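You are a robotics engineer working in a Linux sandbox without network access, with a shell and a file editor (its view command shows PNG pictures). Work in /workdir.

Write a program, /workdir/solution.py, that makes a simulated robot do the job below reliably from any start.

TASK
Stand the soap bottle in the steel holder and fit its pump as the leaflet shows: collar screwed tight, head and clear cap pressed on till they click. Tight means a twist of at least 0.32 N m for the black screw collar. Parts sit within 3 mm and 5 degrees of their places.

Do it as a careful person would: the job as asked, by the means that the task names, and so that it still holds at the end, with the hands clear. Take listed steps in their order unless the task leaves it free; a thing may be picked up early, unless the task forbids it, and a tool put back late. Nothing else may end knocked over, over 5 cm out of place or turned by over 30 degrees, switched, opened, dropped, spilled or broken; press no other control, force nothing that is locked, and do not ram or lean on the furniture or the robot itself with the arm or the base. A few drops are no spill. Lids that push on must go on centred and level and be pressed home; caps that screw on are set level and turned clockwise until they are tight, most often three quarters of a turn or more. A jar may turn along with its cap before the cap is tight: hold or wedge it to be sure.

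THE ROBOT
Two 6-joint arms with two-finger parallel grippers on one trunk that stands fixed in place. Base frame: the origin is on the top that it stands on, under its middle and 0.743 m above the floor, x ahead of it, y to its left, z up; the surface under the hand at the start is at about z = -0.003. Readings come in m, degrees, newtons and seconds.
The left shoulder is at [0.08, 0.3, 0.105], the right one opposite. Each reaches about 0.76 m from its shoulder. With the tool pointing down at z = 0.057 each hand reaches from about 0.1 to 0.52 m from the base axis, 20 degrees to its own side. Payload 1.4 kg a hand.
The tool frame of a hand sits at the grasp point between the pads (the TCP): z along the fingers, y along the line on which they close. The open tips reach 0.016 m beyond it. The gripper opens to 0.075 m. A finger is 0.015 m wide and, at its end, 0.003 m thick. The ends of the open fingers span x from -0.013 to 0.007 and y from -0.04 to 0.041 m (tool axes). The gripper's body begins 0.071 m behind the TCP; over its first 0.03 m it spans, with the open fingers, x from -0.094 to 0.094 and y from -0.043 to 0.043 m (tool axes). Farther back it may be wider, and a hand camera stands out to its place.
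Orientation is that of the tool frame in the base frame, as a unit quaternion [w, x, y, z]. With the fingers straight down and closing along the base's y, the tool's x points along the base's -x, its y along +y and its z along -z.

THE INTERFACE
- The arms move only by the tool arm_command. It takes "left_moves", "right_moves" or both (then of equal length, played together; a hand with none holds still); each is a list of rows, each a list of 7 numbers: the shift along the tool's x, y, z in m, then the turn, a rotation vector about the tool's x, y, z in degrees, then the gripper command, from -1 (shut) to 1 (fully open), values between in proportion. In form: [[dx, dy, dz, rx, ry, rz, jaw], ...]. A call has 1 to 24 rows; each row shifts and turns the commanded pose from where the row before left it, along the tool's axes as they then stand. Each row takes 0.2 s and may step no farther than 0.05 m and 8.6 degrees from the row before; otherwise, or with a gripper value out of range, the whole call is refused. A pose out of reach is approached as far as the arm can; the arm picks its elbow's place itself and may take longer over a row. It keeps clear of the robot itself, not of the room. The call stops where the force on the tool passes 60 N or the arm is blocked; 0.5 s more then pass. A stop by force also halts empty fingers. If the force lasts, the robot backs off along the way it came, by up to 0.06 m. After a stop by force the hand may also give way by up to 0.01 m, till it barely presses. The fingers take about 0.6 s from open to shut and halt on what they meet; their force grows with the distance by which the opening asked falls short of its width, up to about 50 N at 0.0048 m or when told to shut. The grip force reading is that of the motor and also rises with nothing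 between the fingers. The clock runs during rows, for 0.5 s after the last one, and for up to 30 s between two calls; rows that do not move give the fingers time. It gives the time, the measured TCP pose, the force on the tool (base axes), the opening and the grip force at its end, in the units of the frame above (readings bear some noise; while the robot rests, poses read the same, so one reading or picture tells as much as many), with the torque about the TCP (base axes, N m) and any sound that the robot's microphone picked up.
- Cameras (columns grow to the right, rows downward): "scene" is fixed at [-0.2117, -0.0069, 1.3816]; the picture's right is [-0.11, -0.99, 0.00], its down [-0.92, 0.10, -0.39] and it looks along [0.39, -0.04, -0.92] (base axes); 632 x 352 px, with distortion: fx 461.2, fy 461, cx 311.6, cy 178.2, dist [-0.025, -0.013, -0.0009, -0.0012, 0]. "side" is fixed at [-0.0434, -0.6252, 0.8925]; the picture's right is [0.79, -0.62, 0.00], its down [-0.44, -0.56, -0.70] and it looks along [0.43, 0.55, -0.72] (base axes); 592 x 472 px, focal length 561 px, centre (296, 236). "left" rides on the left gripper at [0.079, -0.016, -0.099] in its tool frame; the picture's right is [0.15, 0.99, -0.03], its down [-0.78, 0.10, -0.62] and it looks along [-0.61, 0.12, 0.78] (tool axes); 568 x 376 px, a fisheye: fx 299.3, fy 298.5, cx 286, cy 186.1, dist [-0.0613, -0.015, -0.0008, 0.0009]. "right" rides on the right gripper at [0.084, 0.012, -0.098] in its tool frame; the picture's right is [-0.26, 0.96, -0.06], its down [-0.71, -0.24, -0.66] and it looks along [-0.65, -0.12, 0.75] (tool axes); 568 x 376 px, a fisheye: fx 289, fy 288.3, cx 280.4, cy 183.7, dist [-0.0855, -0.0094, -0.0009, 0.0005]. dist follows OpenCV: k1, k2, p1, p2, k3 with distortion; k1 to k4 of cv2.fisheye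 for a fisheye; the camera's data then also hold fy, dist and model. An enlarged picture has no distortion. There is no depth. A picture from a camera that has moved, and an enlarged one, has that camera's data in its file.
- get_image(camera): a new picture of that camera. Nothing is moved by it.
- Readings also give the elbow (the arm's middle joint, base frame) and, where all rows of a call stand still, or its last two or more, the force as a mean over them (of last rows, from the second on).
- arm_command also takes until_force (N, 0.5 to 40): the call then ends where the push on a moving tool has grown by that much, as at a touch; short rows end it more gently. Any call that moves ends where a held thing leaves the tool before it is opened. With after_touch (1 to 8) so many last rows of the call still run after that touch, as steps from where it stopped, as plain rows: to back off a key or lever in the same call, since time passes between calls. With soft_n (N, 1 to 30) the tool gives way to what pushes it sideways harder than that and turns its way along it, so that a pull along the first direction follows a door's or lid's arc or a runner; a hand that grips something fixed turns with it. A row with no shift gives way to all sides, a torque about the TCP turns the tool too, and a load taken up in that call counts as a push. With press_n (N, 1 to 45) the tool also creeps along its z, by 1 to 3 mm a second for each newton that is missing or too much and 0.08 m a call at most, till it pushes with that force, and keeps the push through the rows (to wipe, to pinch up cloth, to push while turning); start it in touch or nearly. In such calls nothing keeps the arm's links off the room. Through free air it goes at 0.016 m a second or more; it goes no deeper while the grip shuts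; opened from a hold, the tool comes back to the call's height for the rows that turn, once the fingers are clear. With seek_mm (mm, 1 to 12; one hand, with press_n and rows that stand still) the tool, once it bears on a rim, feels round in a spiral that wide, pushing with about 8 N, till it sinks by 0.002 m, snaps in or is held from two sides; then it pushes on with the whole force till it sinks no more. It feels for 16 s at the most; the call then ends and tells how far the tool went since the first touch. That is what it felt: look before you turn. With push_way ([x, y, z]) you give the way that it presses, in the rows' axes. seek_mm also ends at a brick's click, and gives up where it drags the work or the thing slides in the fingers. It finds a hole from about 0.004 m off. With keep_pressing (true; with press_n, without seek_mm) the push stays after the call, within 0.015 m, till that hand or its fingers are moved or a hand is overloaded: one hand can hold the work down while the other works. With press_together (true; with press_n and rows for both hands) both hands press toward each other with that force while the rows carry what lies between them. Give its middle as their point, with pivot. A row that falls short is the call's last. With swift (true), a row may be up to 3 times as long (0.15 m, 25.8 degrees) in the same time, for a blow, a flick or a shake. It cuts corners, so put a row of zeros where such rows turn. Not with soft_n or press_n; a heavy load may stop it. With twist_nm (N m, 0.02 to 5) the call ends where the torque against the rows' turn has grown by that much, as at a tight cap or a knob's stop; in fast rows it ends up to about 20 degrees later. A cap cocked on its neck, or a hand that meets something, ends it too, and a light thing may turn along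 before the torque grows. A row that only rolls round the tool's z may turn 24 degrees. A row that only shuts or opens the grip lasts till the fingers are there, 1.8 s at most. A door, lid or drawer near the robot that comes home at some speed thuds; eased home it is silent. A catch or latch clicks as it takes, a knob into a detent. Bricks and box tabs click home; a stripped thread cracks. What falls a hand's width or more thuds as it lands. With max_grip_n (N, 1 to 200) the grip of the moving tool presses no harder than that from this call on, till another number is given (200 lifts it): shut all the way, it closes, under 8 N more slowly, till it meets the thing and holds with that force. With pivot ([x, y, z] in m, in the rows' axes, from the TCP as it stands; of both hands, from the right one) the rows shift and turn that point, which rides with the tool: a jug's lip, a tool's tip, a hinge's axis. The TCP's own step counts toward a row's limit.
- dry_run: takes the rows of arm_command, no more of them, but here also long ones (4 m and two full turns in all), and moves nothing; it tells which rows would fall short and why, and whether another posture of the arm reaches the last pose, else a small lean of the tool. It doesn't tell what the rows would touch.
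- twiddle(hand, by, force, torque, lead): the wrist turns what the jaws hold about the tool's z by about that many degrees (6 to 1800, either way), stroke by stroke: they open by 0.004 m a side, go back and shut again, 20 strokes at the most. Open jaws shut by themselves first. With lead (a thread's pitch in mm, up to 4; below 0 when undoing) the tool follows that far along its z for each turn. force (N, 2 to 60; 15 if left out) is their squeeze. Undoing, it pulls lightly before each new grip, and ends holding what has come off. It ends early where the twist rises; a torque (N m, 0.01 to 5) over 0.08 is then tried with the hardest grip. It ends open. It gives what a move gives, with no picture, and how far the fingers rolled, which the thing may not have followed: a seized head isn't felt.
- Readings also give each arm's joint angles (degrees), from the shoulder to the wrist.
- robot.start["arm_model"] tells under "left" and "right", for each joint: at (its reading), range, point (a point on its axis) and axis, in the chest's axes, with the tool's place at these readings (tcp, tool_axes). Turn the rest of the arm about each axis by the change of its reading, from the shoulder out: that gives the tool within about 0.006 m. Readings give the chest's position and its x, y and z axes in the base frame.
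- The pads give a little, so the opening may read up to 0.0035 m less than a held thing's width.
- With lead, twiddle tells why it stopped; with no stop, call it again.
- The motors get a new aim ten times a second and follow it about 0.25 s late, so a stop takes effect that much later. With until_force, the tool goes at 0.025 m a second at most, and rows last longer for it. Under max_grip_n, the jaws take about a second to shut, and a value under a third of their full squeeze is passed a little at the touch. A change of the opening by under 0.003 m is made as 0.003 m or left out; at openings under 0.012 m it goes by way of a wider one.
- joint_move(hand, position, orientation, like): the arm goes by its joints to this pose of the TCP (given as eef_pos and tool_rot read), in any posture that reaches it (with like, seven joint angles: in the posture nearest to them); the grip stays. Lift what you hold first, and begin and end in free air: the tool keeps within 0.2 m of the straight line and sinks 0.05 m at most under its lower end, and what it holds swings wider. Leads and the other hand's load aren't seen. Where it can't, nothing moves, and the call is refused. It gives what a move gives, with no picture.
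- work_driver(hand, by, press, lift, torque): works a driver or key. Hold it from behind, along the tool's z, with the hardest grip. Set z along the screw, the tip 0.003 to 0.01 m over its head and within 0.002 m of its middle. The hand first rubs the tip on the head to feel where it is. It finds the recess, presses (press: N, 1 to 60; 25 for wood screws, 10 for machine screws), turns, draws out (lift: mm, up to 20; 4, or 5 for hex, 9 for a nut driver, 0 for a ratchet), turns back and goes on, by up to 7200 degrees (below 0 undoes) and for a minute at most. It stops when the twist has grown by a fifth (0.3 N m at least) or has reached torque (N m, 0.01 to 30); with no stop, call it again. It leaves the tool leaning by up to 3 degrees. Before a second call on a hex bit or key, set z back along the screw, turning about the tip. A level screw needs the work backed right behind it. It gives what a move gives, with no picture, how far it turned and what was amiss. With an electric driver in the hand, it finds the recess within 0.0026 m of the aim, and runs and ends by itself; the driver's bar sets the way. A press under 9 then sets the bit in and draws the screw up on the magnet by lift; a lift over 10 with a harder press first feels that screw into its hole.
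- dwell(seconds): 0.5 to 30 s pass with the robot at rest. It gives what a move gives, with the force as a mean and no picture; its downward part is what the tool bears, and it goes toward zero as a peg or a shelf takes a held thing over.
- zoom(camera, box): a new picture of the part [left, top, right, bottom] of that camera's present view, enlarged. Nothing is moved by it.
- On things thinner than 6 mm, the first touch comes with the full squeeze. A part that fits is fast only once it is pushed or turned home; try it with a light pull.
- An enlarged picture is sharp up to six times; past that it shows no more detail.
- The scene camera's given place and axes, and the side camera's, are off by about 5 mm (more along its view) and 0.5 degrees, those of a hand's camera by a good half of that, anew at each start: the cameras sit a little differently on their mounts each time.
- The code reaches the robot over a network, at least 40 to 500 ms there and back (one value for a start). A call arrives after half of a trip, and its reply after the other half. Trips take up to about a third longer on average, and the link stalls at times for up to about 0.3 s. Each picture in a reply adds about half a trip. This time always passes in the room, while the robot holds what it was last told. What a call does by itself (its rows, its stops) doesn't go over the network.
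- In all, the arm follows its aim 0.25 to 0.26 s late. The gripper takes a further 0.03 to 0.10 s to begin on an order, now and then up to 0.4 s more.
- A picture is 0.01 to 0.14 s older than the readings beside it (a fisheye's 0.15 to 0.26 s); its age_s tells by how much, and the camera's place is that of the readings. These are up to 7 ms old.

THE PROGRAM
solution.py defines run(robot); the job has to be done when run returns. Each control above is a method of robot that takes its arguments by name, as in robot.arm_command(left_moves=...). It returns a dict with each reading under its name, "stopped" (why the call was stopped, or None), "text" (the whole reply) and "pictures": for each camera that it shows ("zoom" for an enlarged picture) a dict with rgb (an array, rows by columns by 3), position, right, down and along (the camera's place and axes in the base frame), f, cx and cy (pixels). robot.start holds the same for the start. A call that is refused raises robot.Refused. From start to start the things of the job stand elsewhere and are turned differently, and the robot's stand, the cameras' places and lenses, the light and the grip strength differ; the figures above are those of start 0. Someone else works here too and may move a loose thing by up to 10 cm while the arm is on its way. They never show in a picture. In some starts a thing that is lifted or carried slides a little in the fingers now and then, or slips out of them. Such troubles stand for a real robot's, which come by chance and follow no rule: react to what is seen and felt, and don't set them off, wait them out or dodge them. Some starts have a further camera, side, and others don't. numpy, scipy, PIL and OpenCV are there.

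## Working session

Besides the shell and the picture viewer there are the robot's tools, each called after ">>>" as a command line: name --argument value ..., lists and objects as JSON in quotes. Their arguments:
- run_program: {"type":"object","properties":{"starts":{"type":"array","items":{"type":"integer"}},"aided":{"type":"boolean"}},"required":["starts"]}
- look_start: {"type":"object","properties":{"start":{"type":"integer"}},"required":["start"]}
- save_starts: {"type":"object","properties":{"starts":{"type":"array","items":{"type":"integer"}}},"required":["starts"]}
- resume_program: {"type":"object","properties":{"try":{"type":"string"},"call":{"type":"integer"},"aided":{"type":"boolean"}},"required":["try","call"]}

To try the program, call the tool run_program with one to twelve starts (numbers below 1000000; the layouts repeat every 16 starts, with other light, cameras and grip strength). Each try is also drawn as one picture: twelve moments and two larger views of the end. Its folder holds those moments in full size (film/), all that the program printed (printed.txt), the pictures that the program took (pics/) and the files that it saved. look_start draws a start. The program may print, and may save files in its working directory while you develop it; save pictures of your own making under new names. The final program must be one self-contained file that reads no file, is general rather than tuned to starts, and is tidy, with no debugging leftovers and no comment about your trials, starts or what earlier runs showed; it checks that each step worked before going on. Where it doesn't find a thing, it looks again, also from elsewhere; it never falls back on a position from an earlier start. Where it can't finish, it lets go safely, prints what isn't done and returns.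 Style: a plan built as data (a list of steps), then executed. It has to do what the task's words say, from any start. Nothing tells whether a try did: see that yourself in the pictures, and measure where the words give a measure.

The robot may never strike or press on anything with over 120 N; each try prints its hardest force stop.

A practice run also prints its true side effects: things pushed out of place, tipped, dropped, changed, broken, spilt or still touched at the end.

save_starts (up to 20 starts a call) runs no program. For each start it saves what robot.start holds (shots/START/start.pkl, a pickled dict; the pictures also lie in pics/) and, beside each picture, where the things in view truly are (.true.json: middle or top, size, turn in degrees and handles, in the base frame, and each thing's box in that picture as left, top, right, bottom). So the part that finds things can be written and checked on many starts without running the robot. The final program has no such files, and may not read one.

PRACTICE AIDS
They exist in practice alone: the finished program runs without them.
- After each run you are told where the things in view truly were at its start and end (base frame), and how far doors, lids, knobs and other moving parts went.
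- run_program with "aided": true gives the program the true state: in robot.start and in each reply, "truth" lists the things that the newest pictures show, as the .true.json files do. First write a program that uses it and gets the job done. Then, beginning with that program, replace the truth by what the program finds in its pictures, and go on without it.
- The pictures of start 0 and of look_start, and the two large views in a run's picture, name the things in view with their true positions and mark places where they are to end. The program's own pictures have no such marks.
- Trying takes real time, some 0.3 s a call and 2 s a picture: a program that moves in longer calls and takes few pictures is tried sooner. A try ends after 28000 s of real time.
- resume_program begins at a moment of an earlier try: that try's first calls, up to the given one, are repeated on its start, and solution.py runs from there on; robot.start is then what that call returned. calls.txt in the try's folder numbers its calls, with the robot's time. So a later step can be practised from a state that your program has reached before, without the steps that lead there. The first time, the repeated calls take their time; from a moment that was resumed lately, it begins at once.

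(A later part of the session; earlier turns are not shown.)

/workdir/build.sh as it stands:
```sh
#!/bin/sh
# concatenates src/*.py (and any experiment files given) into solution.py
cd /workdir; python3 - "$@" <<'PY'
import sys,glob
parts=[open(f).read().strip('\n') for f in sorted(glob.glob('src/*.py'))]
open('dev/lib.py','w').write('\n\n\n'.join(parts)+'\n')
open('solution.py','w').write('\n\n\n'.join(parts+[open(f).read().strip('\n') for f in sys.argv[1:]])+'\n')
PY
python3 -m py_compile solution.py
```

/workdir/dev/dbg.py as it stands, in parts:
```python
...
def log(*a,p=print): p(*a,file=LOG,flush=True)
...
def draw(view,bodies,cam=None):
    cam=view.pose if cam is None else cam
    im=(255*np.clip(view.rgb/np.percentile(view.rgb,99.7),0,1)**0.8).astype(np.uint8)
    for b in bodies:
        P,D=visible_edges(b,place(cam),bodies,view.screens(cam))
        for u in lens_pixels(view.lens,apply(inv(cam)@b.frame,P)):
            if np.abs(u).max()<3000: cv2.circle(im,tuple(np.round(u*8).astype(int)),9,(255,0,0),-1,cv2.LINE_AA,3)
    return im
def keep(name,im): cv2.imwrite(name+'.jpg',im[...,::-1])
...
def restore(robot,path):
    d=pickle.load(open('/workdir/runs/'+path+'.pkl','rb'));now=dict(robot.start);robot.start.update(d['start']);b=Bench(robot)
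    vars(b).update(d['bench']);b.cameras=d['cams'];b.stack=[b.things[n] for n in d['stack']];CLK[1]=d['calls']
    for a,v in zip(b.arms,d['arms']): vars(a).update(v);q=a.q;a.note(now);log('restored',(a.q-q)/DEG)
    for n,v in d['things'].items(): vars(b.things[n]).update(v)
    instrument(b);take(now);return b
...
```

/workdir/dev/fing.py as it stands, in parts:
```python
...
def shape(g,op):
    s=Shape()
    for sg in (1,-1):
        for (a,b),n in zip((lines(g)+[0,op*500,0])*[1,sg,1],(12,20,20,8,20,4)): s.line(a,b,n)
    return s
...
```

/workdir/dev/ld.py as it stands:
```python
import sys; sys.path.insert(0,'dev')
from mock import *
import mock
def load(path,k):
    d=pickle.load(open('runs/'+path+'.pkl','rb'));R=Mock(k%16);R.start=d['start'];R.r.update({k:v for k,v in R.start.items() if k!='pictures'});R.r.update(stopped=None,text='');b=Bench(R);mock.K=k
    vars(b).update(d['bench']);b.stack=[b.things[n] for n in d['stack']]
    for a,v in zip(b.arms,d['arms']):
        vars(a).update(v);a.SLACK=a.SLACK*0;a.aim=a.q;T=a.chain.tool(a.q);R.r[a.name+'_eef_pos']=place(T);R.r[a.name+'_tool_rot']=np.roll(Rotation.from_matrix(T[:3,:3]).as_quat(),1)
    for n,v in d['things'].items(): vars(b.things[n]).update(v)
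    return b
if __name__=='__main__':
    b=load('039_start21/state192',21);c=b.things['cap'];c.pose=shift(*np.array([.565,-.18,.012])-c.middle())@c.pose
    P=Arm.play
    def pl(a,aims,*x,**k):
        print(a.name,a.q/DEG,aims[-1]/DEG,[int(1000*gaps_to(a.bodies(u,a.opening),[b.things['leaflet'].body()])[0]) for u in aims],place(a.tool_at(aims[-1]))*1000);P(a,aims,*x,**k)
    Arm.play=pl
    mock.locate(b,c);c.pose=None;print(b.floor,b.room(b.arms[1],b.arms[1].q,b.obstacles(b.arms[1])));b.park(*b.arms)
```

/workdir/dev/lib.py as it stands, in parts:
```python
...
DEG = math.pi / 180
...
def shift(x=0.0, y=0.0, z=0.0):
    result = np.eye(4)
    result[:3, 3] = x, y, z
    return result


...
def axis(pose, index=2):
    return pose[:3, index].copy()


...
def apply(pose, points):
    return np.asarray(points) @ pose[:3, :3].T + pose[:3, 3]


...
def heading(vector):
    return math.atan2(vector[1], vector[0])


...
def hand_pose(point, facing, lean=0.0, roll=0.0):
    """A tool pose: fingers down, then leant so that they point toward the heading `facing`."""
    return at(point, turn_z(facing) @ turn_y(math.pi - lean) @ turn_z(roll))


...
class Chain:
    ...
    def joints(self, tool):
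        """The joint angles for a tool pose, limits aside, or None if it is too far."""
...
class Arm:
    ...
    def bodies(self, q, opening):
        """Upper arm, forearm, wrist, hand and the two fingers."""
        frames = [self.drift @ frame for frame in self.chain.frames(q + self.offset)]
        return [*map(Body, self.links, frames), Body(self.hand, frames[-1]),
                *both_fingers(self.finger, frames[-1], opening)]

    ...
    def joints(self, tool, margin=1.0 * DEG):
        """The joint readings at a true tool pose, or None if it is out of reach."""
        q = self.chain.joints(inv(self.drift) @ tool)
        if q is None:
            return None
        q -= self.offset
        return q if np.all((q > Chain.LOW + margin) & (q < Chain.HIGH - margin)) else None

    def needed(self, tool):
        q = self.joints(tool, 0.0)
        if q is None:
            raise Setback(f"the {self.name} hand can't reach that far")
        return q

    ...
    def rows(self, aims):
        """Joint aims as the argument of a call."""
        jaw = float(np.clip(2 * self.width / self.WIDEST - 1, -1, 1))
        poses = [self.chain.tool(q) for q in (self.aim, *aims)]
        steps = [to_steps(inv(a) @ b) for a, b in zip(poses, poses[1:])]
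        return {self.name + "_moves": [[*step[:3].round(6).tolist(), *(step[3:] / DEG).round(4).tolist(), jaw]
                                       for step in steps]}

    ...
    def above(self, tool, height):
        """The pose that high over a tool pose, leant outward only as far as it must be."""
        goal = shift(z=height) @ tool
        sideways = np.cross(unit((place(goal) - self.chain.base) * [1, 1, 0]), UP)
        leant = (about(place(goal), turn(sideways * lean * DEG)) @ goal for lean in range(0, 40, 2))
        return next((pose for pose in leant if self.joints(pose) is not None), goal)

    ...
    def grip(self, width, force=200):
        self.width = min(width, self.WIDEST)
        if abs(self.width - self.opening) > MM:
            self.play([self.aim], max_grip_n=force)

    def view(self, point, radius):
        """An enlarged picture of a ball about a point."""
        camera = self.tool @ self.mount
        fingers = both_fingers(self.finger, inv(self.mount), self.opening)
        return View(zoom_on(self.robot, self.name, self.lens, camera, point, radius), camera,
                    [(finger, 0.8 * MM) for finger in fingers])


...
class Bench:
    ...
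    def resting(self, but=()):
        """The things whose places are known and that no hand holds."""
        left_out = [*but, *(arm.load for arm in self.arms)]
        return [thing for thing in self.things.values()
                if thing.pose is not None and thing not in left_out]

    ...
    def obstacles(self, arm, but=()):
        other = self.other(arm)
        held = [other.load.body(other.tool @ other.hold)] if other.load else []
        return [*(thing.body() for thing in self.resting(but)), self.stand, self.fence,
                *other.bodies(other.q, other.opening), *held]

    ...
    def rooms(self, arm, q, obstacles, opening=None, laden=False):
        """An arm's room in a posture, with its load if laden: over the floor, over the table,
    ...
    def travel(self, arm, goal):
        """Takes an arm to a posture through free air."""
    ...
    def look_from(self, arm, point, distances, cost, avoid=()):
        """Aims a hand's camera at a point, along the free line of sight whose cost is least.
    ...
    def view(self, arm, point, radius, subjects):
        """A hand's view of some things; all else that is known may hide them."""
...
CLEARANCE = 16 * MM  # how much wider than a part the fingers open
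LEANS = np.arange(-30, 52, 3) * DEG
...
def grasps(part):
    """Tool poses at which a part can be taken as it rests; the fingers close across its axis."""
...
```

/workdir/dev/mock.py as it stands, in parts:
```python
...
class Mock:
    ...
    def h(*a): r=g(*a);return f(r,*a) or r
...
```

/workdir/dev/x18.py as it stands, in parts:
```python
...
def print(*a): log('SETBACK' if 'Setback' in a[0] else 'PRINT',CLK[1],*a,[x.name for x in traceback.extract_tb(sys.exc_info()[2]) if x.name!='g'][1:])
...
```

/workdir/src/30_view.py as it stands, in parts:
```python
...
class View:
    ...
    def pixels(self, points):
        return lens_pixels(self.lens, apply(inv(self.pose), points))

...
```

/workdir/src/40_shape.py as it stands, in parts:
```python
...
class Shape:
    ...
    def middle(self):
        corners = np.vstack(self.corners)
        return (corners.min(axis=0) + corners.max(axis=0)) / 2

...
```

View /workdir/runs/051_start72/m053_rhead.jpg

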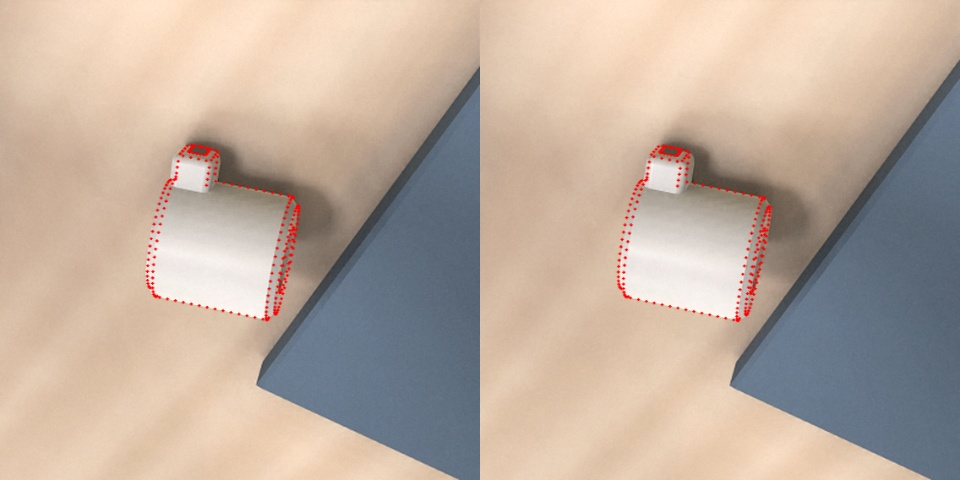

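```bash
cd /workdir && cat > dev/w72.py <<'E'
import sys; sys.path.insert(0,'dev')
from ld import *
np.set_printoptions(precision=0,suppress=True,linewidth=190)
b=load('051_start72/state597',72);h=b.things['head'];a=b.arms[1]
print(h.middle()*1000,heading(axis(h.pose))/DEG,a.chain.base,b.table)
names=['floor','table']+[t.name for t in b.resting([h])]+['stand','fence']+['o%d'%i for i in range(6)]+['upper','own','ahead']
obs=b.obstacles(a,[h])
for i,(c,tool) in enumerate(grasps(h)):
    qs=[a.joints(shift(z=u)@tool,4*DEG) for u in (0,.01,.02,.04)]
    if qs[0] is None: continue
    s=''
    for q in qs:
        if q is None: s+=' None';continue
        r=b.rooms(a,q,obs,h.width+CLEARANCE);s+=' |'+' '.join('%s:%d'%(n,1000*g) for n,g in zip(names[1:],r[1:]) if g<.002)
    print(i//len(LEANS),int(LEANS[i%len(LEANS)]/DEG),qs[0]/DEG,s)
E
python3 dev/w72.py; cat dev/dr.py; grep -n "def hand_shape" -B22 -A22 src/40_shape.py
```

```text
[ 158. -259.    5.] -157.35722190179717 [ 0. -0.  0.] -0.009882047165285178
1 -29 [-26.  -5.  59.  58.  18.  36.]  |board:1 fence:-9 |fence:-9 upper:1 |fence:-9 upper:-3 |fence:-9 upper:0
1 -27 [-24.  -8.  60.  57.  17.  39.]  |board:1 fence:-10 upper:1 |fence:-10 upper:-1 |fence:-10 upper:-6 |fence:-10 upper:-2
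1 -24 [-22. -12.  61.  57.  16.  41.]  |fence:-12 upper:-2 |fence:-12 upper:-3 |fence:-12 upper:-8 |fence:-12 upper:-4
1 -21 [-20. -16.  62.  57.  14.  44.]  |fence:-13 upper:-5 |fence:-13 upper:-6 |fence:-13 upper:-10 |fence:-13 upper:-5
1 -18 [-18. -19.  62.  57.  13.  46.]  |fence:-15 upper:-9 |fence:-15 upper:-8 |fence:-15 upper:-12 |fence:-15 upper:-7
1 -14 [-16. -22.  63.  57.  11.  49.]  |fence:-16 upper:-11 |fence:-16 upper:-10 |fence:-16 upper:-14 |fence:-16 upper:-8
1 -12 [-13. -25.  63.  57.   9.  53.]  |stand:0 fence:-18 upper:-14 |fence:-18 upper:-12 |fence:-18 upper:-15 |fence:-16 upper:-9
1 -9 [-10. -28.  64.  58.   7.  56.]  |stand:0 fence:-19 upper:-15 |fence:-19 upper:-14 |fence:-19 upper:-17 |fence:-16 upper:-10
1 -6 [ -6. -31.  64.  58.   5.  59.]  |stand:-1 fence:-21 upper:-17 |fence:-21 upper:-15 |fence:-21 upper:-18 |fence:-16 upper:-11
1 -3 [ -3. -33.  65.  58.   2.  63.]  |stand:-1 fence:-22 upper:-18 |fence:-22 upper:-16 |fence:-22 upper:-18 |fence:-16 upper:-11
1 0 [  1. -36.  65.  59.  -0.  67.]  |stand:0 fence:-21 upper:-19 |fence:-21 upper:-17 |fence:-21 upper:-18 |fence:-17 upper:-12
1 3 [  6. -37.  65.  59.  -3.  72.]  |stand:0 fence:-22 upper:-19 |fence:-22 upper:-17 |fence:-22 upper:-18 |fence:-17 upper:-11
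1 6 [ 10. -38.  65.  60.  -6.  76.]  |board:1 stand:0 fence:-21 upper:-18 |fence:-21 upper:-16 |fence:-21 upper:-17 |fence:-17 upper:-11
1 9 [ 15. -39.  65.  61.  -9.  81.]  |board:1 stand:0 fence:-22 upper:-17 |fence:-22 upper:-16 |fence:-21 upper:-16 |fence:-16 upper:-10
1 12 [ 20. -39.  65.  62. -12.  86.]  |board:1 stand:0 fence:-22 upper:-15 |fence:-22 upper:-15 |fence:-22 upper:-15 |fence:-15 upper:-10
1 14 [ 26. -39.  65.  63. -15.  92.]  |board:1 stand:0 fence:-22 upper:-14 |fence:-22 upper:-14 |fence:-22 upper:-14 |fence:-14 upper:-9
1 18 [ 31. -38.  64.  64. -18.  97.]  |board:1 stand:0 fence:-21 upper:-15 |fence:-21 upper:-17 |fence:-21 upper:-15 |fence:-14 upper:-8
1 21 [ 36. -37.  64.  65. -21. 102.]  |stand:1 fence:-22 upper:-17 |fence:-21 upper:-19 |fence:-21 upper:-15 |fence:-15 upper:-6
1 24 [ 41. -35.  64.  66. -23. 108.]  |fence:-22 upper:-19 |fence:-22 upper:-20 |fence:-22 upper:-15 |fence:-15 upper:-5
2 -29 [25. 11. 43. 64. -0.  1.]  |cap:-13 upper:-4 own:-12 |cap:-10 upper:-4 own:-12 |cap:-3 upper:-3 own:-11 |upper:-1 own:-10
2 -27 [25.  8. 45. 63. -0.  1.]  |cap:-12 upper:-8 own:-16 |cap:-7 upper:-7 own:-15 |cap:1 upper:-6 own:-14 |upper:-3 own:-12
2 -24 [25.  4. 46. 62. -0.  1.]  |cap:-10 fence:1 upper:-12 own:-20 |cap:-2 upper:-11 own:-19 |upper:-10 own:-18 |upper:-6 own:-15
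2 -21 [25.  1. 48. 60. -0.  1.]  |cap:-6 fence:-3 upper:-16 own:-24 |upper:-15 own:-23 |upper:-13 own:-21 |upper:-9 own:-17
2 -18 [25. -3. 50. 59. -0.  1.]  |cap:-1 fence:-7 upper:-21 own:-29 |upper:-19 own:-27 |upper:-17 own:-25 |upper:-12 own:-21
2 -14 [25. -6. 51. 58. -0.  1.]  |fence:-10 upper:-23 own:-34 |fence:0 upper:-23 own:-32 |upper:-21 own:-29 |upper:-15 own:-24
2 -12 [ 25. -10.  53.  57.  -0.   1.]  |fence:-13 upper:-26 own:-36 |fence:-3 upper:-24 own:-36 |upper:-23 own:-34 |upper:-18 own:-27
2 -9 [ 25. -13.  55.  55.  -0.   1.]  |fence:-17 upper:-26 own:-36 |fence:-7 upper:-26 own:-36 |fence:0 upper:-26 own:-36 |upper:-22 own:-31
2 -6 [ 25. -17.  57.  55.  -0.   1.]  |fence:-22 upper:-29 own:-36 |fence:-12 upper:-29 own:-36 |fence:-2 upper:-26 own:-36 |upper:-24 own:-35
2 -3 [ 25. -21.  58.  54.  -0.   1.]  |fence:-27 upper:-29 own:-36 |fence:-17 upper:-29 own:-36 |fence:-7 upper:-29 own:-36 |upper:-26 own:-36
2 0 [ 25. -25.  60.  53.  -0.   1.]  |fence:-32 upper:-32 own:-36 |fence:-22 upper:-29 own:-36 |fence:-12 upper:-28 own:-36 |upper:-26 own:-36
2 3 [ 25. -29.  61.  52.  -0.   1.]  |fence:-35 upper:-36 own:-36 |fence:-27 upper:-29 own:-36 |fence:-17 upper:-29 own:-36 |upper:-29 own:-36
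2 6 [ 25. -33.  63.  52.  -0.   1.]  |fence:-40 upper:-31 own:-36 |fence:-32 upper:-29 own:-36 |fence:-22 upper:-29 own:-36 |fence:-2 upper:-29 own:-36
2 9 [ 25. -37.  65.  52.  -0.   1.]  |fence:-46 upper:-31 own:-34 |fence:-36 upper:-31 own:-36 |fence:-27 upper:-28 own:-36 |fence:-7 upper:-27 own:-36
2 12 [ 25. -42.  66.  52.  -0.   1.]  |stand:1 fence:-47 upper:-32 own:-28 |fence:-42 upper:-33 own:-35 |fence:-32 upper:-31 own:-36 |fence:-13 upper:-29 own:-36
2 14 [ 25. -46.  67.  52.  -0.   1.]  |stand:-4 fence:-52 upper:-34 own:-22 |fence:-43 upper:-36 own:-30 |fence:-38 upper:-29 own:-36 |fence:-19 upper:-29 own:-36
2 18 [ 25. -51.  69.  52.  -0.   1.]  |stand:-9 fence:-55 upper:-35 own:-17 None None |fence:-25 upper:-28 own:-36
3 -29 [ 75.  -5.  59.  58. -19. -35.]  |stand:-3 fence:-16 own:0 |stand:1 fence:-14 upper:1 |fence:-10 upper:-4 |fence:-9 upper:-1
3 -27 [ 74.  -9.  60.  57. -18. -37.]  |stand:-2 fence:-15 upper:1 |fence:-13 upper:-1 |fence:-10 upper:-6 |fence:-10 upper:-2
3 -24 [ 72. -12.  61.  57. -17. -40.]  |stand:1 fence:-16 upper:-2 |fence:-12 upper:-3 |fence:-12 upper:-9 |fence:-12 upper:-4
3 -21 [ 70. -16.  62.  57. -15. -42.]  |fence:-14 upper:-6 |fence:-13 upper:-6 |fence:-13 upper:-11 |fence:-13 upper:-6
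3 -18 [ 68. -19.  62.  57. -14. -45.]  |board:1 fence:-15 upper:-9 |fence:-15 upper:-8 |fence:-15 upper:-12 |fence:-15 upper:-7
3 -14 [ 65. -22.  63.  57. -12. -48.]  |board:1 fence:-16 upper:-12 |fence:-16 upper:-10 |fence:-16 upper:-14 |fence:-16 upper:-8
3 -12 [ 62. -25.  64.  57. -10. -51.]  |board:1 stand:1 fence:-18 upper:-14 |fence:-18 upper:-12 |fence:-18 upper:-16 |fence:-16 upper:-9
3 -9 [ 59. -28.  64.  58.  -8. -55.]  |board:1 stand:0 fence:-19 upper:-16 |fence:-19 upper:-14 |fence:-19 upper:-17 |fence:-16 upper:-10
3 -6 [ 56. -31.  64.  58.  -6. -58.]  |board:1 stand:0 fence:-21 upper:-17 |fence:-21 upper:-15 |fence:-21 upper:-18 |fence:-16 upper:-11
3 -3 [ 52. -34.  65.  58.  -3. -62.]  |stand:-1 fence:-22 upper:-18 |fence:-22 upper:-16 |fence:-22 upper:-18 |fence:-16 upper:-11
3 0 [ 48. -36.  65.  59.  -0. -66.]  |stand:-2 fence:-21 upper:-19 |fence:-21 upper:-17 |fence:-21 upper:-18 |fence:-17 upper:-12
3 3 [ 44. -37.  65.  59.   2. -70.]  |stand:0 fence:-22 upper:-19 |fence:-22 upper:-17 |fence:-22 upper:-18 |fence:-17 upper:-11
3 6 [ 39. -39.  65.  60.   5. -75.]  |stand:0 fence:-21 upper:-18 |fence:-21 upper:-16 |fence:-21 upper:-17 |fence:-17 upper:-11
3 9 [ 34. -39.  65.  61.   8. -80.]  |stand:0 fence:-22 upper:-17 |fence:-22 upper:-16 |fence:-21 upper:-16 |fence:-16 upper:-10
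3 12 [ 29. -39.  65.  62.  12. -85.]  |stand:0 fence:-22 upper:-15 |fence:-22 upper:-15 |fence:-22 upper:-15 |fence:-15 upper:-10
3 14 [ 24. -39.  65.  63.  15. -90.]  |stand:0 fence:-22 upper:-14 |fence:-22 upper:-15 |fence:-20 upper:-14 |fence:-14 upper:-9
3 18 [ 19. -38.  64.  64.  17. -96.]  |stand:0 fence:-22 upper:-15 |fence:-21 upper:-17 |fence:-19 upper:-15 |fence:-14 upper:-8
3 21 [  14.  -37.   64.   65.   20. -101.]  |stand:1 fence:-21 upper:-17 |fence:-21 upper:-19 |fence:-21 upper:-15 |fence:-15 upper:-6
3 24 [   9.  -35.   64.   66.   23. -107.]  |fence:-22 upper:-19 |fence:-22 upper:-20 |fence:-22 upper:-15 |fence:-15 upper:-5
3 27 [   4.  -32.   63.   67.   25. -112.]  |fence:-22 upper:-20 |fence:-22 upper:-20 |fence:-21 upper:-15 |fence:-14 upper:-3
import sys,re,pickle,collections; sys.path.insert(0,'dev')
from lib import *
np.set_printoptions(precision=0,suppress=True,linewidth=190)
st,out=pickle.load(open('runs/048_start53/dry.pkl','rb'))
class R: start=st
b=Bench(R);A=dict(left=b.arms[0],right=b.arms[1])
if __name__=='__main__':
  print([t[:420] for _,_,t in out if 'meet' in t][0]); print(collections.Counter(re.sub(r'[\d.]+','',(re.search(r'\(row \d+: ([^;]*)',t) or [0,'ok'])[1]) for _,_,t in out))
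  def gaps(a,q):
    B=a.bodies(q,.075);res=[]
    for nm,bd in zip(('upper','fore','wrist','hand','fing','fing'),B):
        if nm=='upper': continue
        P=apply(bd.frame,bd.shape.skin)
        for i,(on,pl,fr) in enumerate([(n,p,np.eye(4)) for n,p in zip(('mfoot','mneck','mast','head','plate','hub','plate','hub'),b.stand.shape.solids)]+([('shoulder',B[0].shape.solids[0],B[0].frame),('upper',B[0].shape.solids[1],B[0].frame)] if nm in('hand','fing') else [])):
            g=(apply(inv(fr),P)@pl[:,:3].T+pl[:,3]).max(1)-bd.shape.berth;k=g.argmin()
            res.append((g[k]*1e3,nm,on,bd.shape.skin[k]*1e3,P[k]*1e3))
    return sorted(res,key=lambda r:r[0])
  G=collections.defaultdict(list);OK=collections.defaultdict(list)
  for n,qs,t in out:
    m=re.search(r'\(row (\d+): the arm would meet the robot.s body; short by ([\d.]+)',t);a=A[n]
    if m:
        k=int(m[1])-1;d=norm(place(a.chain.tool(qs[k])-a.chain.tool(qs[k-1])));q=qs[k]+(qs[k-1]-qs[k])*min(float(m[2])/d,1);g=gaps(a,q)[0];G[g[1:3]].append(int(g[0]))
        if g[0]>6: print('%d'%g[0],*g[1:],q/DEG)
    elif 'meet' not in t: g=gaps(a,qs[-1])[0];OK[g[1:3]].append(int(g[0]))
  for k in G: print(k,sorted(G[k]),'ok',sorted(OK[k])[:6])
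  print(gaps(b.arms[1],np.array([-18,-2,40,85,10,16])*DEG)[:2])
190-    shape.line(side[0], [170, 0, 0], 40).line(side[0], 130 * unit(side[1]), 40)
191-    return shape.loop(apply(LEAFLET_FACE, oblong(50.25, 63.25, 0.4) + [59.75, 69.5, 0]), 12)
192-
193-
194-def finger_shape():
195-    """One finger in the tool's frame, its pad at y = 0."""
196-    tip, waist = block((-5, 7), (0, 2.8), (16,)), block((-28, 7), (0.8, 7.6), (-12,))
197-    shape = Shape(berth=1).solid(tip, waist).solid(waist, block((-75, 7), (3, 25), (-55, -70)))
198-    return shape.solid(block((-110, -70), (3, 22), (-52, -70)))
199-
200-
201-def finger_edges():
202-    """The edges of an open finger that its hand's camera sees against the background."""
203-    shape = Shape().line((7, 3.14, 13), (7, 7.02, -9), 12).line((7, 9.98, -18), (7.1, 23.2, -50), 20)
204-    shape.line((4, 0.1, 15.1), (-3, 0.1, 15.1), 8).line((-6.6, -0.2, 12), (-31.3, 0.9, -15), 20)
205-    return shape.line((6.1, 0.3, 16), (6.1, 1.9, 16), 4)
206-
207-
208-def both_fingers(shape, tool, opening):
209-    return [Body(shape, tool @ np.diag([1, side, 1, 1]) @ shift(y=opening / 2)) for side in (1, -1)]
210-
211-
212:def hand_shape(mount):
213-    """The gripper's body, its motor and its camera, in the tool's frame."""
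214-    camera = apply(mount, block((-13, 13), (-13, 13), (-36, -4)) * MM) / MM
215-    shape = Shape(berth=5).solid(block((-110, 5), (-60, 60), (-70, -92)))
216-    shape.solid(ring(30, -90, 10) - [44, 0, 0], ring(30, -200, 10) - [44, 0, 0])
217-    return shape.solid(camera, block((-15,), (-7, 7), (-106, -128)))
218-
219-
220-def link_shapes():
221-    """Upper arm, forearm and wrist, each in the frame of the joint before it."""
222-    def hub(x, z, radius, half):
223-        return np.vstack([ring(radius, y, 8)[:, [0, 2, 1]] + [x, 0, z] for y in (-half, half)])
224-    upper = Shape(berth=10).solid(hub(0, 0, 36, 48)).solid(hub(0, 0, 30, 30), hub(0, 264, 30, 30))
225-    fore = Shape(berth=10).solid(hub(0, 0, 36, 48), hub(40, 60, 32, 34))
226-    wrist = Shape(berth=10).solid(hub(0, 0, 34, 38), ring(32, 100, 8) + [68, 0, 0],
227-                                  ring(32, 30, 8) + [68, 0, 0])
228-    return upper, fore.solid(hub(40, 60, 28, 26), hub(245, 60, 30, 30)), wrist
229-
230-
231-def stand_shape(bases):
232-    """The robot's fixed parts: the mast in the middle and the arms' feet."""
233-    shape = Shape().solid(ring(56, -10, 12), ring(56, 60, 12))
234-    shape.solid(ring(42, 60, 8), ring(42, 130, 8)).solid(ring(24, 130, 8), ring(24, 600, 8) - [100, 0, 0])
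```

```bash
cd /workdir && sed -i 's/a=b.arms\[1\]/a=b.arms[int(sys.argv[1])]/' dev/w72.py && python3 dev/w72.py 0; python3 dev/dr.py | cut -c1-330; grep -h "plan head" runs/04[0-9]_start40/log.txt runs/*_start24/log.txt runs/*_start8/log.txt runs/*_start72/log.txt 2>/dev/null
```

```text
[ 158. -259.    5.] -157.35722190179717 [0. 0. 0.] -0.009882047165285178
1 24 [-80.  66. -60.  64.   3. -11.]  |fence:-22 o0:-19 None None None
1 27 [-80.  59. -46.  54.   4. -11.]  |fence:-22 o0:-19 |fence:-22 o0:-18 |fence:-21 o0:-13 |fence:-14 o0:-11
1 29 [-80.  54. -37.  46.   5. -11.]  |fence:-22 o0:-18 |fence:-20 o0:-16 |fence:-19 o0:-12 |fence:-13 o0:-10
1 33 [-81.  51. -29.  39.   5. -11.]  |fence:-22 o0:-19 |fence:-22 o0:-15 |fence:-18 o0:-11 |fence:-11 o0:-9
1 36 [-81.  48. -22.  32.   6. -11.]  |fence:-22 o0:-18 |fence:-22 o0:-14 |fence:-18 o0:-10 |fence:-10 o0:-10
1 39 [-81.  45. -16.  26.   7. -10.]  |fence:-20 o0:-16 |fence:-20 o0:-13 |fence:-18 o0:-10 |fence:-10 o0:-9
1 42 [-81.  43. -11.  20.   8. -10.]  |fence:-22 o0:-15 |fence:-18 o0:-11 |fence:-18 o0:-9 |fence:-12 o0:-8
1 45 [-82.  41.  -6.  14.   8. -10.]  |fence:-21 o0:-13 |fence:-16 o0:-10 |fence:-16 o0:-10 |fence:-11 o0:-9
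1 48 [-82.  40.  -2.   8.   9.  -9.]  |fence:-19 o0:-12 |fence:-17 o0:-9 |fence:-14 o0:-8 |fence:-9 o0:-8
1 51 [-82.  38.   3.   2.  10.  -9.]  |table:0 fence:-17 o0:-11 |fence:-17 o0:-10 |fence:-12 o0:-9 |fence:-8 o0:-9
left hand would fall short: row 15, 16, 17, 18, 19, 20, 21, 22, 23, 24 (row 15: the arm would meet the robot's body; short by 0.006 m and 2.0 degrees; no clear posture reaches the last pose from here; it does with the tool turned by [-3.0, -14.0, -5.0] degrees about the base axes)
Counter({'ok': 419, "the arm would meet the robot's body": 77, 'the arm would meet the other arm': 4})
7 fing shoulder [-110.   22.  -52.] [117. 344. 101.] [  7.   3.  48.  78. -12. -93.]
34 fing plate [ 7.  0. 16.] [ 47. 398.  59.] [ 97.   1.  35.  79.  12. -74.]
9 hand shoulder [  5. -60. -92.] [132. 309.  87.] [-20. -14.  62.  55.  -5.  81.]
22 hand shoulder [  5.  60. -70.] [ 36. 193. 114.] [-63. -32.  58.  56. -16. -86.]
8 hand upper [ 120.   -3. -121.] [ 85. 232. 107.] [-62.  36.  41.  63.  51. -24.]
22 fing shoulder [  7.  19. -41.] [ 91. 218. 116.] [-93. -29.  47.  72.  -4.  83.]
13 fing shoulder [  7.  25. -55.] [ 89. 234. 119.] [-47. -33.  50.  67.  -2. -66.]
12 hand mneck [-110.   60.  -70.] [ 16.  57. 134.] [-101.  -29.   52.   61.   11.   52.]
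15 fing plate [-52.   2. -34.] [ 35. 424.  40.] [95. 28. 35. 82. 22. 33.]
6 fing plate [ 7.  6. -5.] [ 76. 184.  16.] [-67. -19.  57.  49. -16. -29.]
15 fing plate [-36.  10. -19.] [ 34. 175.  39.] [-114.  -51.   68.   45.    7.   91.]
11 fing plate [-13.  16. -34.] [114. 186.  33.] [-64. -42.  68.  40.  13. -93.]
15 fing plate [-100.    8.  -52.] [ 116. -188.   40.] [-80.  41.  -9.  62. -28. -60.]
10 fing shoulder [-110.   22.  -52.] [123. 262. 130.] [  8. -41.  49.  76.   8.  94.]
6 hand plate [  5.  60. -70.] [113. 231.  33.] [ 14. -31.  82.  28. -39. -69.]
11 fing plate [-11.   0.   9.] [   6. -368.   32.] [-122.    6.   43.   72.    2.  -70.]
28 fing plate [ 7.  0. 16.] [  76. -412.   53.] [-79.  17.  28.  85. -15.  82.]
33 fing plate [ 7.  0. 16.] [  91. -208.   58.] [ 82. -10.  40.  77. -19.  79.]
19 hand plate [ 90.  31. -91.] [  67. -410.   48.] [-76.  -0.  51.  29. -11. -15.]
11 fing shoulder [  0.  16. -34.] [ 100. -365.  113.] [-34. -32.  48.  77.   6. -92.]
12 fing plate [-5.  0. 16.] [ 100. -179.   31.] [ 89. -30.  54.  63.   2. -99.]
35 fing plate [ 7.  0. 16.] [  49. -405.   60.] [-78.   5.  34.  78. -19.  62.]
19 hand upper [ 109.   36. -117.] [ -26. -397.  209.] [-122.   26.   28.   84.   12.  -25.]
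15 hand upper [ 97.   6. -91.] [ 135. -334.  151.] [-62.  -1.  39.  81. -29.  42.]
8 hand shoulder [  5. -60. -92.] [  96. -367.  127.] [-95. -46.  60.  57.   6.  77.]
9 fing plate [ 7.  0. 16.] [  32. -182.   30.] [ 43.  35.  42.  75.  46. -74.]
9 fing shoulder [  7.  19. -41.] [ 125. -314.  115.] [-16. -34.  49.  70.   1.  48.]
8 fing plate [ 7.  0. 16.] [ 111. -413.   31.] [-111.  -10.   52.   60.   27.   42.]
9 fing plate [-57.  21. -44.] [ 108. -364.   34.] [-25. -15.  64.  50.  -9.  85.]
8 fing shoulder [  7.  19. -41.] [   1. -330.   92.] [-136.   -3.   48.   74.  -25.   77.]
('hand', 'mneck') [-24, -10, -10, -8, -4, 12] ok [-15, -7, -6, -6, -2, 2]
('hand', 'shoulder') [-14, 0, 8, 9, 22] ok [-13, -6, -3, -2, 1, 4]
('fing', 'mneck') [-22, -17, -11, -8, -2] ok [-12, -9, 0, 1, 6, 8]
('wrist', 'mast') [-28, -28, -27, -25, -25, -11] ok [-12, -11, -7, -3, 1, 2]
('fing', 'plate') [-12, -8, -4, -4, -3, 1, 2, 5, 6, 8, 9, 9, 11, 11, 12, 15, 15, 15, 28, 33, 34, 35] ok [-4, -1, 0, 0, 3, 3]
('fing', 'shoulder') [-5, -4, 0, 1, 5, 7, 8, 9, 10, 11, 13, 22] ok [3, 6, 6, 10, 12, 18]
('wrist', 'mneck') [-23] ok [45, 86]
('hand', 'upper') [-4, 8, 15, 19] ok [0, 1, 1, 3, 4, 4]
('hand', 'hub') [-11] ok []
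('hand', 'mfoot') [-18, -8, 0] ok [-16, -16, -4, 1, 3, 5]
('fing', 'mfoot') [-5, -4, -4, -2] ok [-12, 9, 10, 12, 20, 21]
('hand', 'plate') [-21, -3, 1, 6, 19] ok [-19, -16, -10, -9, -6, -5]
('hand', 'mast') [-24, -22, -22] ok [-15, 2, 20, 22, 26, 26]
[(np.float64(3.5331405605464337), 'fing', 'shoulder', array([7., 0., 2.]), array([ 118., -311.,   93.])), (np.float64(9.076440560546438), 'fing', 'upper', array([7., 0., 2.]), array([ 118., -311.,   93.]))]
 plan head left LAYOVER 90 q [-77.  35.   8.  -1.  -7.   6.] lean 51
 plan head left LAYOVER 0 q [  -8.   -6.   53.   61.   40. -110.] lean 45
 plan head left direct q [ 24. -18.  55.  47. -18.  61.] lean 17
```

```bash
cd /workdir && ls runs/051_start72/film runs/051_start45/film; python3 -c "
from PIL import Image
import glob
for f in sorted(glob.glob('runs/051_start72/film/*'))[:3]: print(Image.open(f).size)"; cat dev/mont.py; cat dev/x23.py
```

```text
runs/051_start45/film:
00_0s.png
01_59s.png
02_109s.png
03_159s.png
04_244s.png
05_369s.png
06_540s.png
07_666s.png
08_787s.png
09_922s.png
10_1009s.png
11_1153s.png

runs/051_start72/film:
00_0s.png
01_62s.png
02_114s.png
03_189s.png
04_294s.png
05_437s.png
06_584s.png
07_718s.png
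08_867s.png
09_986s.png
10_1087s.png
11_1137s.png
(640, 400)
(640, 400)
(640, 400)
import sys
from PIL import Image, ImageDraw
def mont(files,out,cols=3,scale=1.0,crop=None,label=True):
    ims=[Image.open(f).convert('RGB') if isinstance(f,str) else Image.fromarray(f) for f in files]
    if crop: ims=[i.crop((int(i.width/2-crop*i.height/2),0,int(i.width/2+crop*i.height/2),i.height)) for i in ims]
    ims=[i.resize((int(i.width*scale),int(i.height*scale)),Image.LANCZOS) for i in ims]
    w=max(i.width for i in ims);h=max(i.height for i in ims)
    cols=min(cols,len(ims))
    W=Image.new('RGB',(w*cols,h*((len(ims)+cols-1)//cols)))
    d=ImageDraw.Draw(W)
    for k,i in enumerate(ims):
        W.paste(i,((k%cols)*w,(k//cols)*h))
        if label and isinstance(files[k],str): d.text(((k%cols)*w+3,(k//cols)*h+3),files[k].split('/')[-1],fill=(255,255,0))
    W.save(out)
if __name__=='__main__':
    mont(sys.argv[4:],sys.argv[1],int(sys.argv[2]),float(sys.argv[3]))
def run(robot):
    b=restore(robot,'047_start59/state%d'%CALL);h=b.things['head']
    def ty():
        truth(b.robot);return 'true head %.1f bottle %.1f holder %.1f pump %.1f t%.1f'%(*[TRUTH[n]['yaw'] for n in('head','bottle','holder','pump')],TRUTH['head']['tilt'])
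    P=Arm.play
    def play(a,aims,free=True,**k):
        P(a,aims,free,**k)
        if not free: log('      yaw %.1f z %.1f'%(heading(axis(a.tool,1))/DEG,place(a.tool)[2]*1e3),'lag',(a.aim-a.q)/DEG,'F',a.force,'Tz %.2f'%a.torque[2],ty())
    Arm.play=play
    LG=let_go
    def lg(arm,lift):
        arm.relax();T=arm.tool;p=place(T@arm.hold);log('TWIST')
        for d in (2,4,6,8,10,6,2,-2,-6,-10,0): arm.follow([arm.needed(about(p,turn_z(d*DEG))@T)],free=False)
        LG(arm,lift)
    globals()['let_go']=lg
    try: set_on(b,h)
    except Exception: log(traceback.format_exc())
    log(ty())
CALL=534
```

```bash
cd /workdir && python3 dev/mont.py v/a.png 2 1.2 runs/051_start72/film/06_584s.png runs/051_start45/film/07_666s.png
```

```text
(no output)
```

View /workdir/v/a.png

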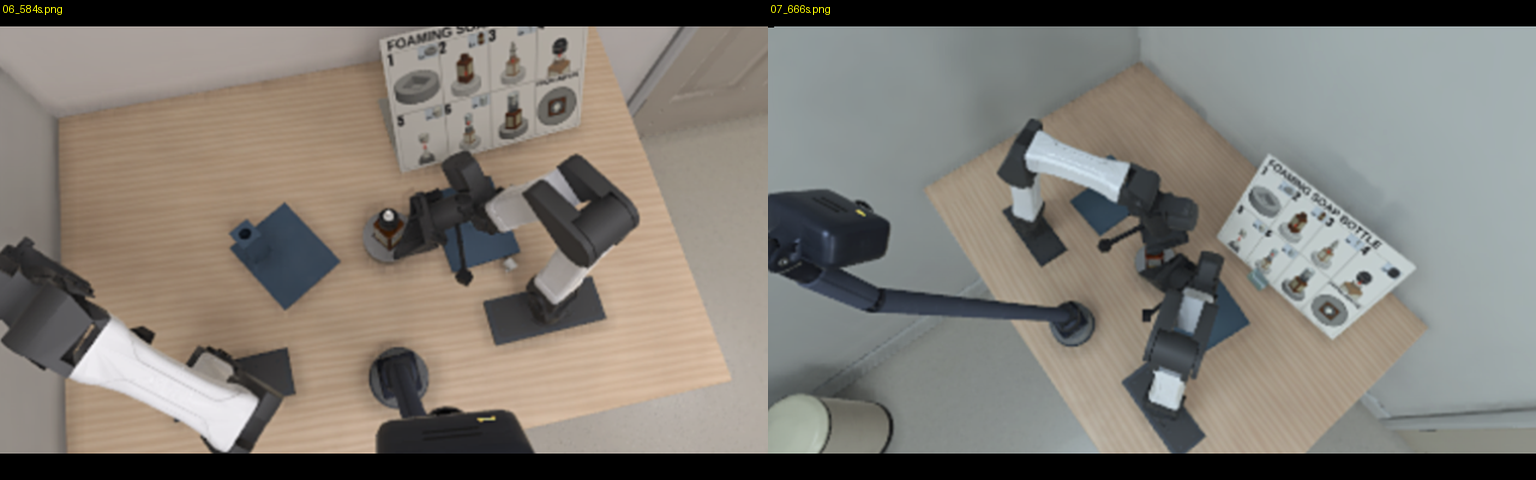

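```bash
cd /workdir && cat > dev/x24.py <<'E'
def run(robot):
    b=restore(robot,'051_start72/state597');h=b.things['head'];L,R=b.arms
    for a in b.arms:
        names=['floor','table']+[t.name for t in b.resting([h])]+['stand','fence']+['o%d'%i for i in range(6)]+['upper','own','ahead']
        obs=b.obstacles(a,[h]);a.grip(h.width+CLEARANCE)
        for i,(c,tool) in enumerate(grasps(h)):
            qs=[a.joints(shift(z=u)@tool,2*DEG) for u in (.04,.02,0)]
            if any(q is None for q in qs): continue
            r=np.min([b.rooms(a,q,obs,h.width+CLEARANCE) for q in qs],0)
            if r[1:].min()<-.0215: continue
            top=a.joints(a.above(shift(x=.08)@tool,.1))
            if top is None: top=qs[0]
            path=[*np.linspace(a.q,top,12)[1:],*np.linspace(top,qs[0],4)[1:],*qs[1:]]
            t=robot.dry_run(**a.rows(path))['text']
            log(a.name,i//len(LEANS),int(LEANS[i%len(LEANS)]/DEG),' '.join('%s:%d'%(n,1000*g) for n,g in zip(names[1:],r[1:]) if g<.002),t[t.find('row'):][:95] if 'fall short' in t else 'OK')
    L.grip(.075)
    T=hand_pose([.3,.05,.26],-60*DEG,60*DEG);b.travel(L,L.needed(T));p=apply(L.tool,[-.04,0,-.06])
    for n,c in enumerate((functools.partial(angle_between,-axis(L.tool)),functools.partial(angle_between,axis(L.tool,0)))):
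      log(b.look_from(R,p,(.3,.24,.37),c))
      for w in (.075,.036,0):
        L.grip(w);v=R.view(p,.11);im=draw(v,[])
        for B in L.bodies(L.q,L.opening)[3:]:
            for C in B.shape.corners:
                u=v.pixels(apply(B.frame,C));cv2.polylines(im,[cv2.convexHull(u.astype(np.int32))],True,(255,0,0),1)
        keep('hand%d_%d'%(n,w*1000),im)
E
./build.sh dev/dbg.py dev/x24.py
```

```text
(no output)
```

>>> resume_program --try "051_start72" --call 597 --aided true

```text
start 72: the program ran to its end; ended at 923 s after 48 calls; force stops 0; side effects: none; picture: runs/052_start72/film.png
truly, at the start (base frame, m): steel holder middle [0.264, -0.043, 0.007], turned 123.0 degrees; hand soap bottle middle [0.246, 0.171, 0.05], turned -15.0 degrees; foaming pump middle [0.301, 0.216, 0.07], turned 29.0 degrees; black screw collar middle [0.311, -0.26, 0.011], turned 169.0 degrees; white pump head middle [0.158, -0.258, 0.0], turned -66.0 degrees; clear cap middle [0.259, -0.226, 0.017], turned 62.0 degrees; pump leaflet middle [0.501, -0.293, 0.116], turned -87.0 degrees; bottle board middle [0.281, 0.166, 0.044], turned -60.0 degrees; cap board middle [0.261, -0.212, -0.005], turned -86.0 degrees
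truly, at the end (base frame, m): steel holder middle [0.264, -0.043, 0.007], turned 123.0 degrees; hand soap bottle middle [0.265, -0.043, 0.053], turned -59.0 degrees; foaming pump middle [0.265, -0.044, 0.077], turned -20.0 degrees; black screw collar middle [0.265, -0.043, 0.106], turned 174.0 degrees; white pump head middle [0.158, -0.258, 0.0], turned -66.0 degrees; clear cap middle [0.262, -0.228, 0.017], turned -28.0 degrees; bottle board middle [0.281, 0.163, 0.044], turned -60.0 degrees; cap board middle [0.261, -0.212, -0.005], turned -86.0 degrees; pump leaflet middle [0.501, -0.293, 0.116], turned -87.0 degrees
```

```bash
cd /workdir && cut -c1-170 runs/052_start72/log.txt; cat runs/052_start72/printed.txt | tail -5; python3 dev/mont.py v/a.png 3 0.8 runs/052_start72/hand*_{75,36,0}.jpg
```

```text
restored [ 0.06 -0.01  0.02 -0.   -0.   -0.05]
restored [ 0.01 -0.01 -0.01  0.02 -0.    0.01]
left 1 39 fence:-20 o0:-16 row 9, 10, 11, 12, 13, 14, 15, 16 (row 9: the arm would meet the other arm; short by 0.023 m an
left 1 48 fence:-19 o0:-12 row 9, 10, 11, 12, 13, 14, 15, 16 (row 9: the arm would meet the other arm; short by 0.022 m an
left 1 51 table:0 fence:-17 o0:-11 row 9, 10, 11, 12, 13, 14, 15, 16 (row 9: the arm would meet the other arm; short by 0.025 m an
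right 1 -29 board:1 fence:-9 upper:-3 OK
right 1 -27 board:1 fence:-10 upper:-6 OK
right 1 -24 fence:-12 upper:-8 OK
right 1 -21 fence:-13 upper:-10 row 15, 16 (row 15: the arm would meet the robot's body; short by 0.02 m and 0.0 degrees; anoth
right 1 -18 fence:-15 upper:-12 row 15, 16 (row 15: the arm would meet the robot's body; short by 0.021 m and 0.0 degrees; anot
right 1 -14 fence:-16 upper:-14 row 15, 16 (row 15: the arm would meet the robot's body; short by 0.021 m and 0.0 degrees; anot
right 1 -12 stand:0 fence:-18 upper:-15 row 14, 15, 16 (row 14: the arm would meet the robot's body; short by 0.004 m and 0.0 degrees; 
right 1 -9 stand:0 fence:-19 upper:-17 row 14, 15, 16 (row 14: the arm would meet the robot's body; short by 0.004 m and 0.0 degrees; 
right 1 -6 stand:-1 fence:-21 upper:-18 row 14, 15, 16 (row 14: the arm would meet the robot's body; short by 0.004 m and 0.0 degrees; 
right 1 0 stand:0 fence:-21 upper:-19 row 14, 15, 16 (row 14: the arm would meet the robot's body; short by 0.006 m and 0.0 degrees; 
right 2 -29 cap:-13 upper:-4 own:-12 OK
right 2 -27 cap:-12 upper:-8 own:-16 row 16 (row 16: the arm would meet the robot's body; short by 0.009 m and 0.0 degrees; no clear
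right 2 -24 cap:-10 fence:1 upper:-12 own:-20 row 15, 16 (row 15: the arm would meet the robot's body; short by 0.004 m and 0.0 degrees; no c
right 3 -29 stand:-3 fence:-16 upper:-4 own:0 row 15, 16 (row 15: the arm would meet the robot's body; short by 0.019 m and 0.0 degrees; no c
right 3 -27 stand:-2 fence:-15 upper:-6 row 15, 16 (row 15: the arm would meet the robot's body; short by 0.018 m and 0.0 degrees; no c
right 3 -24 stand:1 fence:-16 upper:-9 row 15, 16 (row 15: the arm would meet the robot's body; short by 0.015 m and 0.0 degrees; no c
right 3 -21 fence:-14 upper:-11 row 15, 16 (row 15: the arm would meet the robot's body; short by 0.011 m and 0.0 degrees; no c
right 3 -18 board:1 fence:-15 upper:-12 row 15, 16 (row 15: the arm would meet the robot's body; short by 0.009 m and 0.0 degrees; no c
right 3 -14 board:1 fence:-16 upper:-14 row 15, 16 (row 15: the arm would meet the robot's body; short by 0.005 m and 0.0 degrees; no c
right 3 -12 board:1 stand:1 fence:-18 upper:-16 row 15, 16 (row 15: the arm would meet the robot's body; short by 0.011 m and 0.0 degrees; no c
right 3 -9 board:1 stand:0 fence:-19 upper:-17 row 15, 16 (row 15: the arm would meet the robot's body; short by 0.014 m and 0.0 degrees; no c
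right 3 -6 board:1 stand:0 fence:-21 upper:-18 row 15, 16 (row 15: the arm would meet the robot's body; short by 0.019 m and 0.0 degrees; no c
right 3 0 stand:-2 fence:-21 upper:-19 row 14, 15, 16 (row 14: the arm would meet the robot's body; short by 0.004 m and 0.0 degrees; 
right 3 6 stand:0 fence:-21 upper:-18 row 14, 15, 16 (row 14: the arm would meet the robot's body; short by 0.005 m and 0.0 degrees; 
right 3 21 stand:1 fence:-21 upper:-17 row 14, 15, 16 (row 14: the arm would meet the robot's body; short by 0.004 m and 0.0 degrees; 
True
True
```

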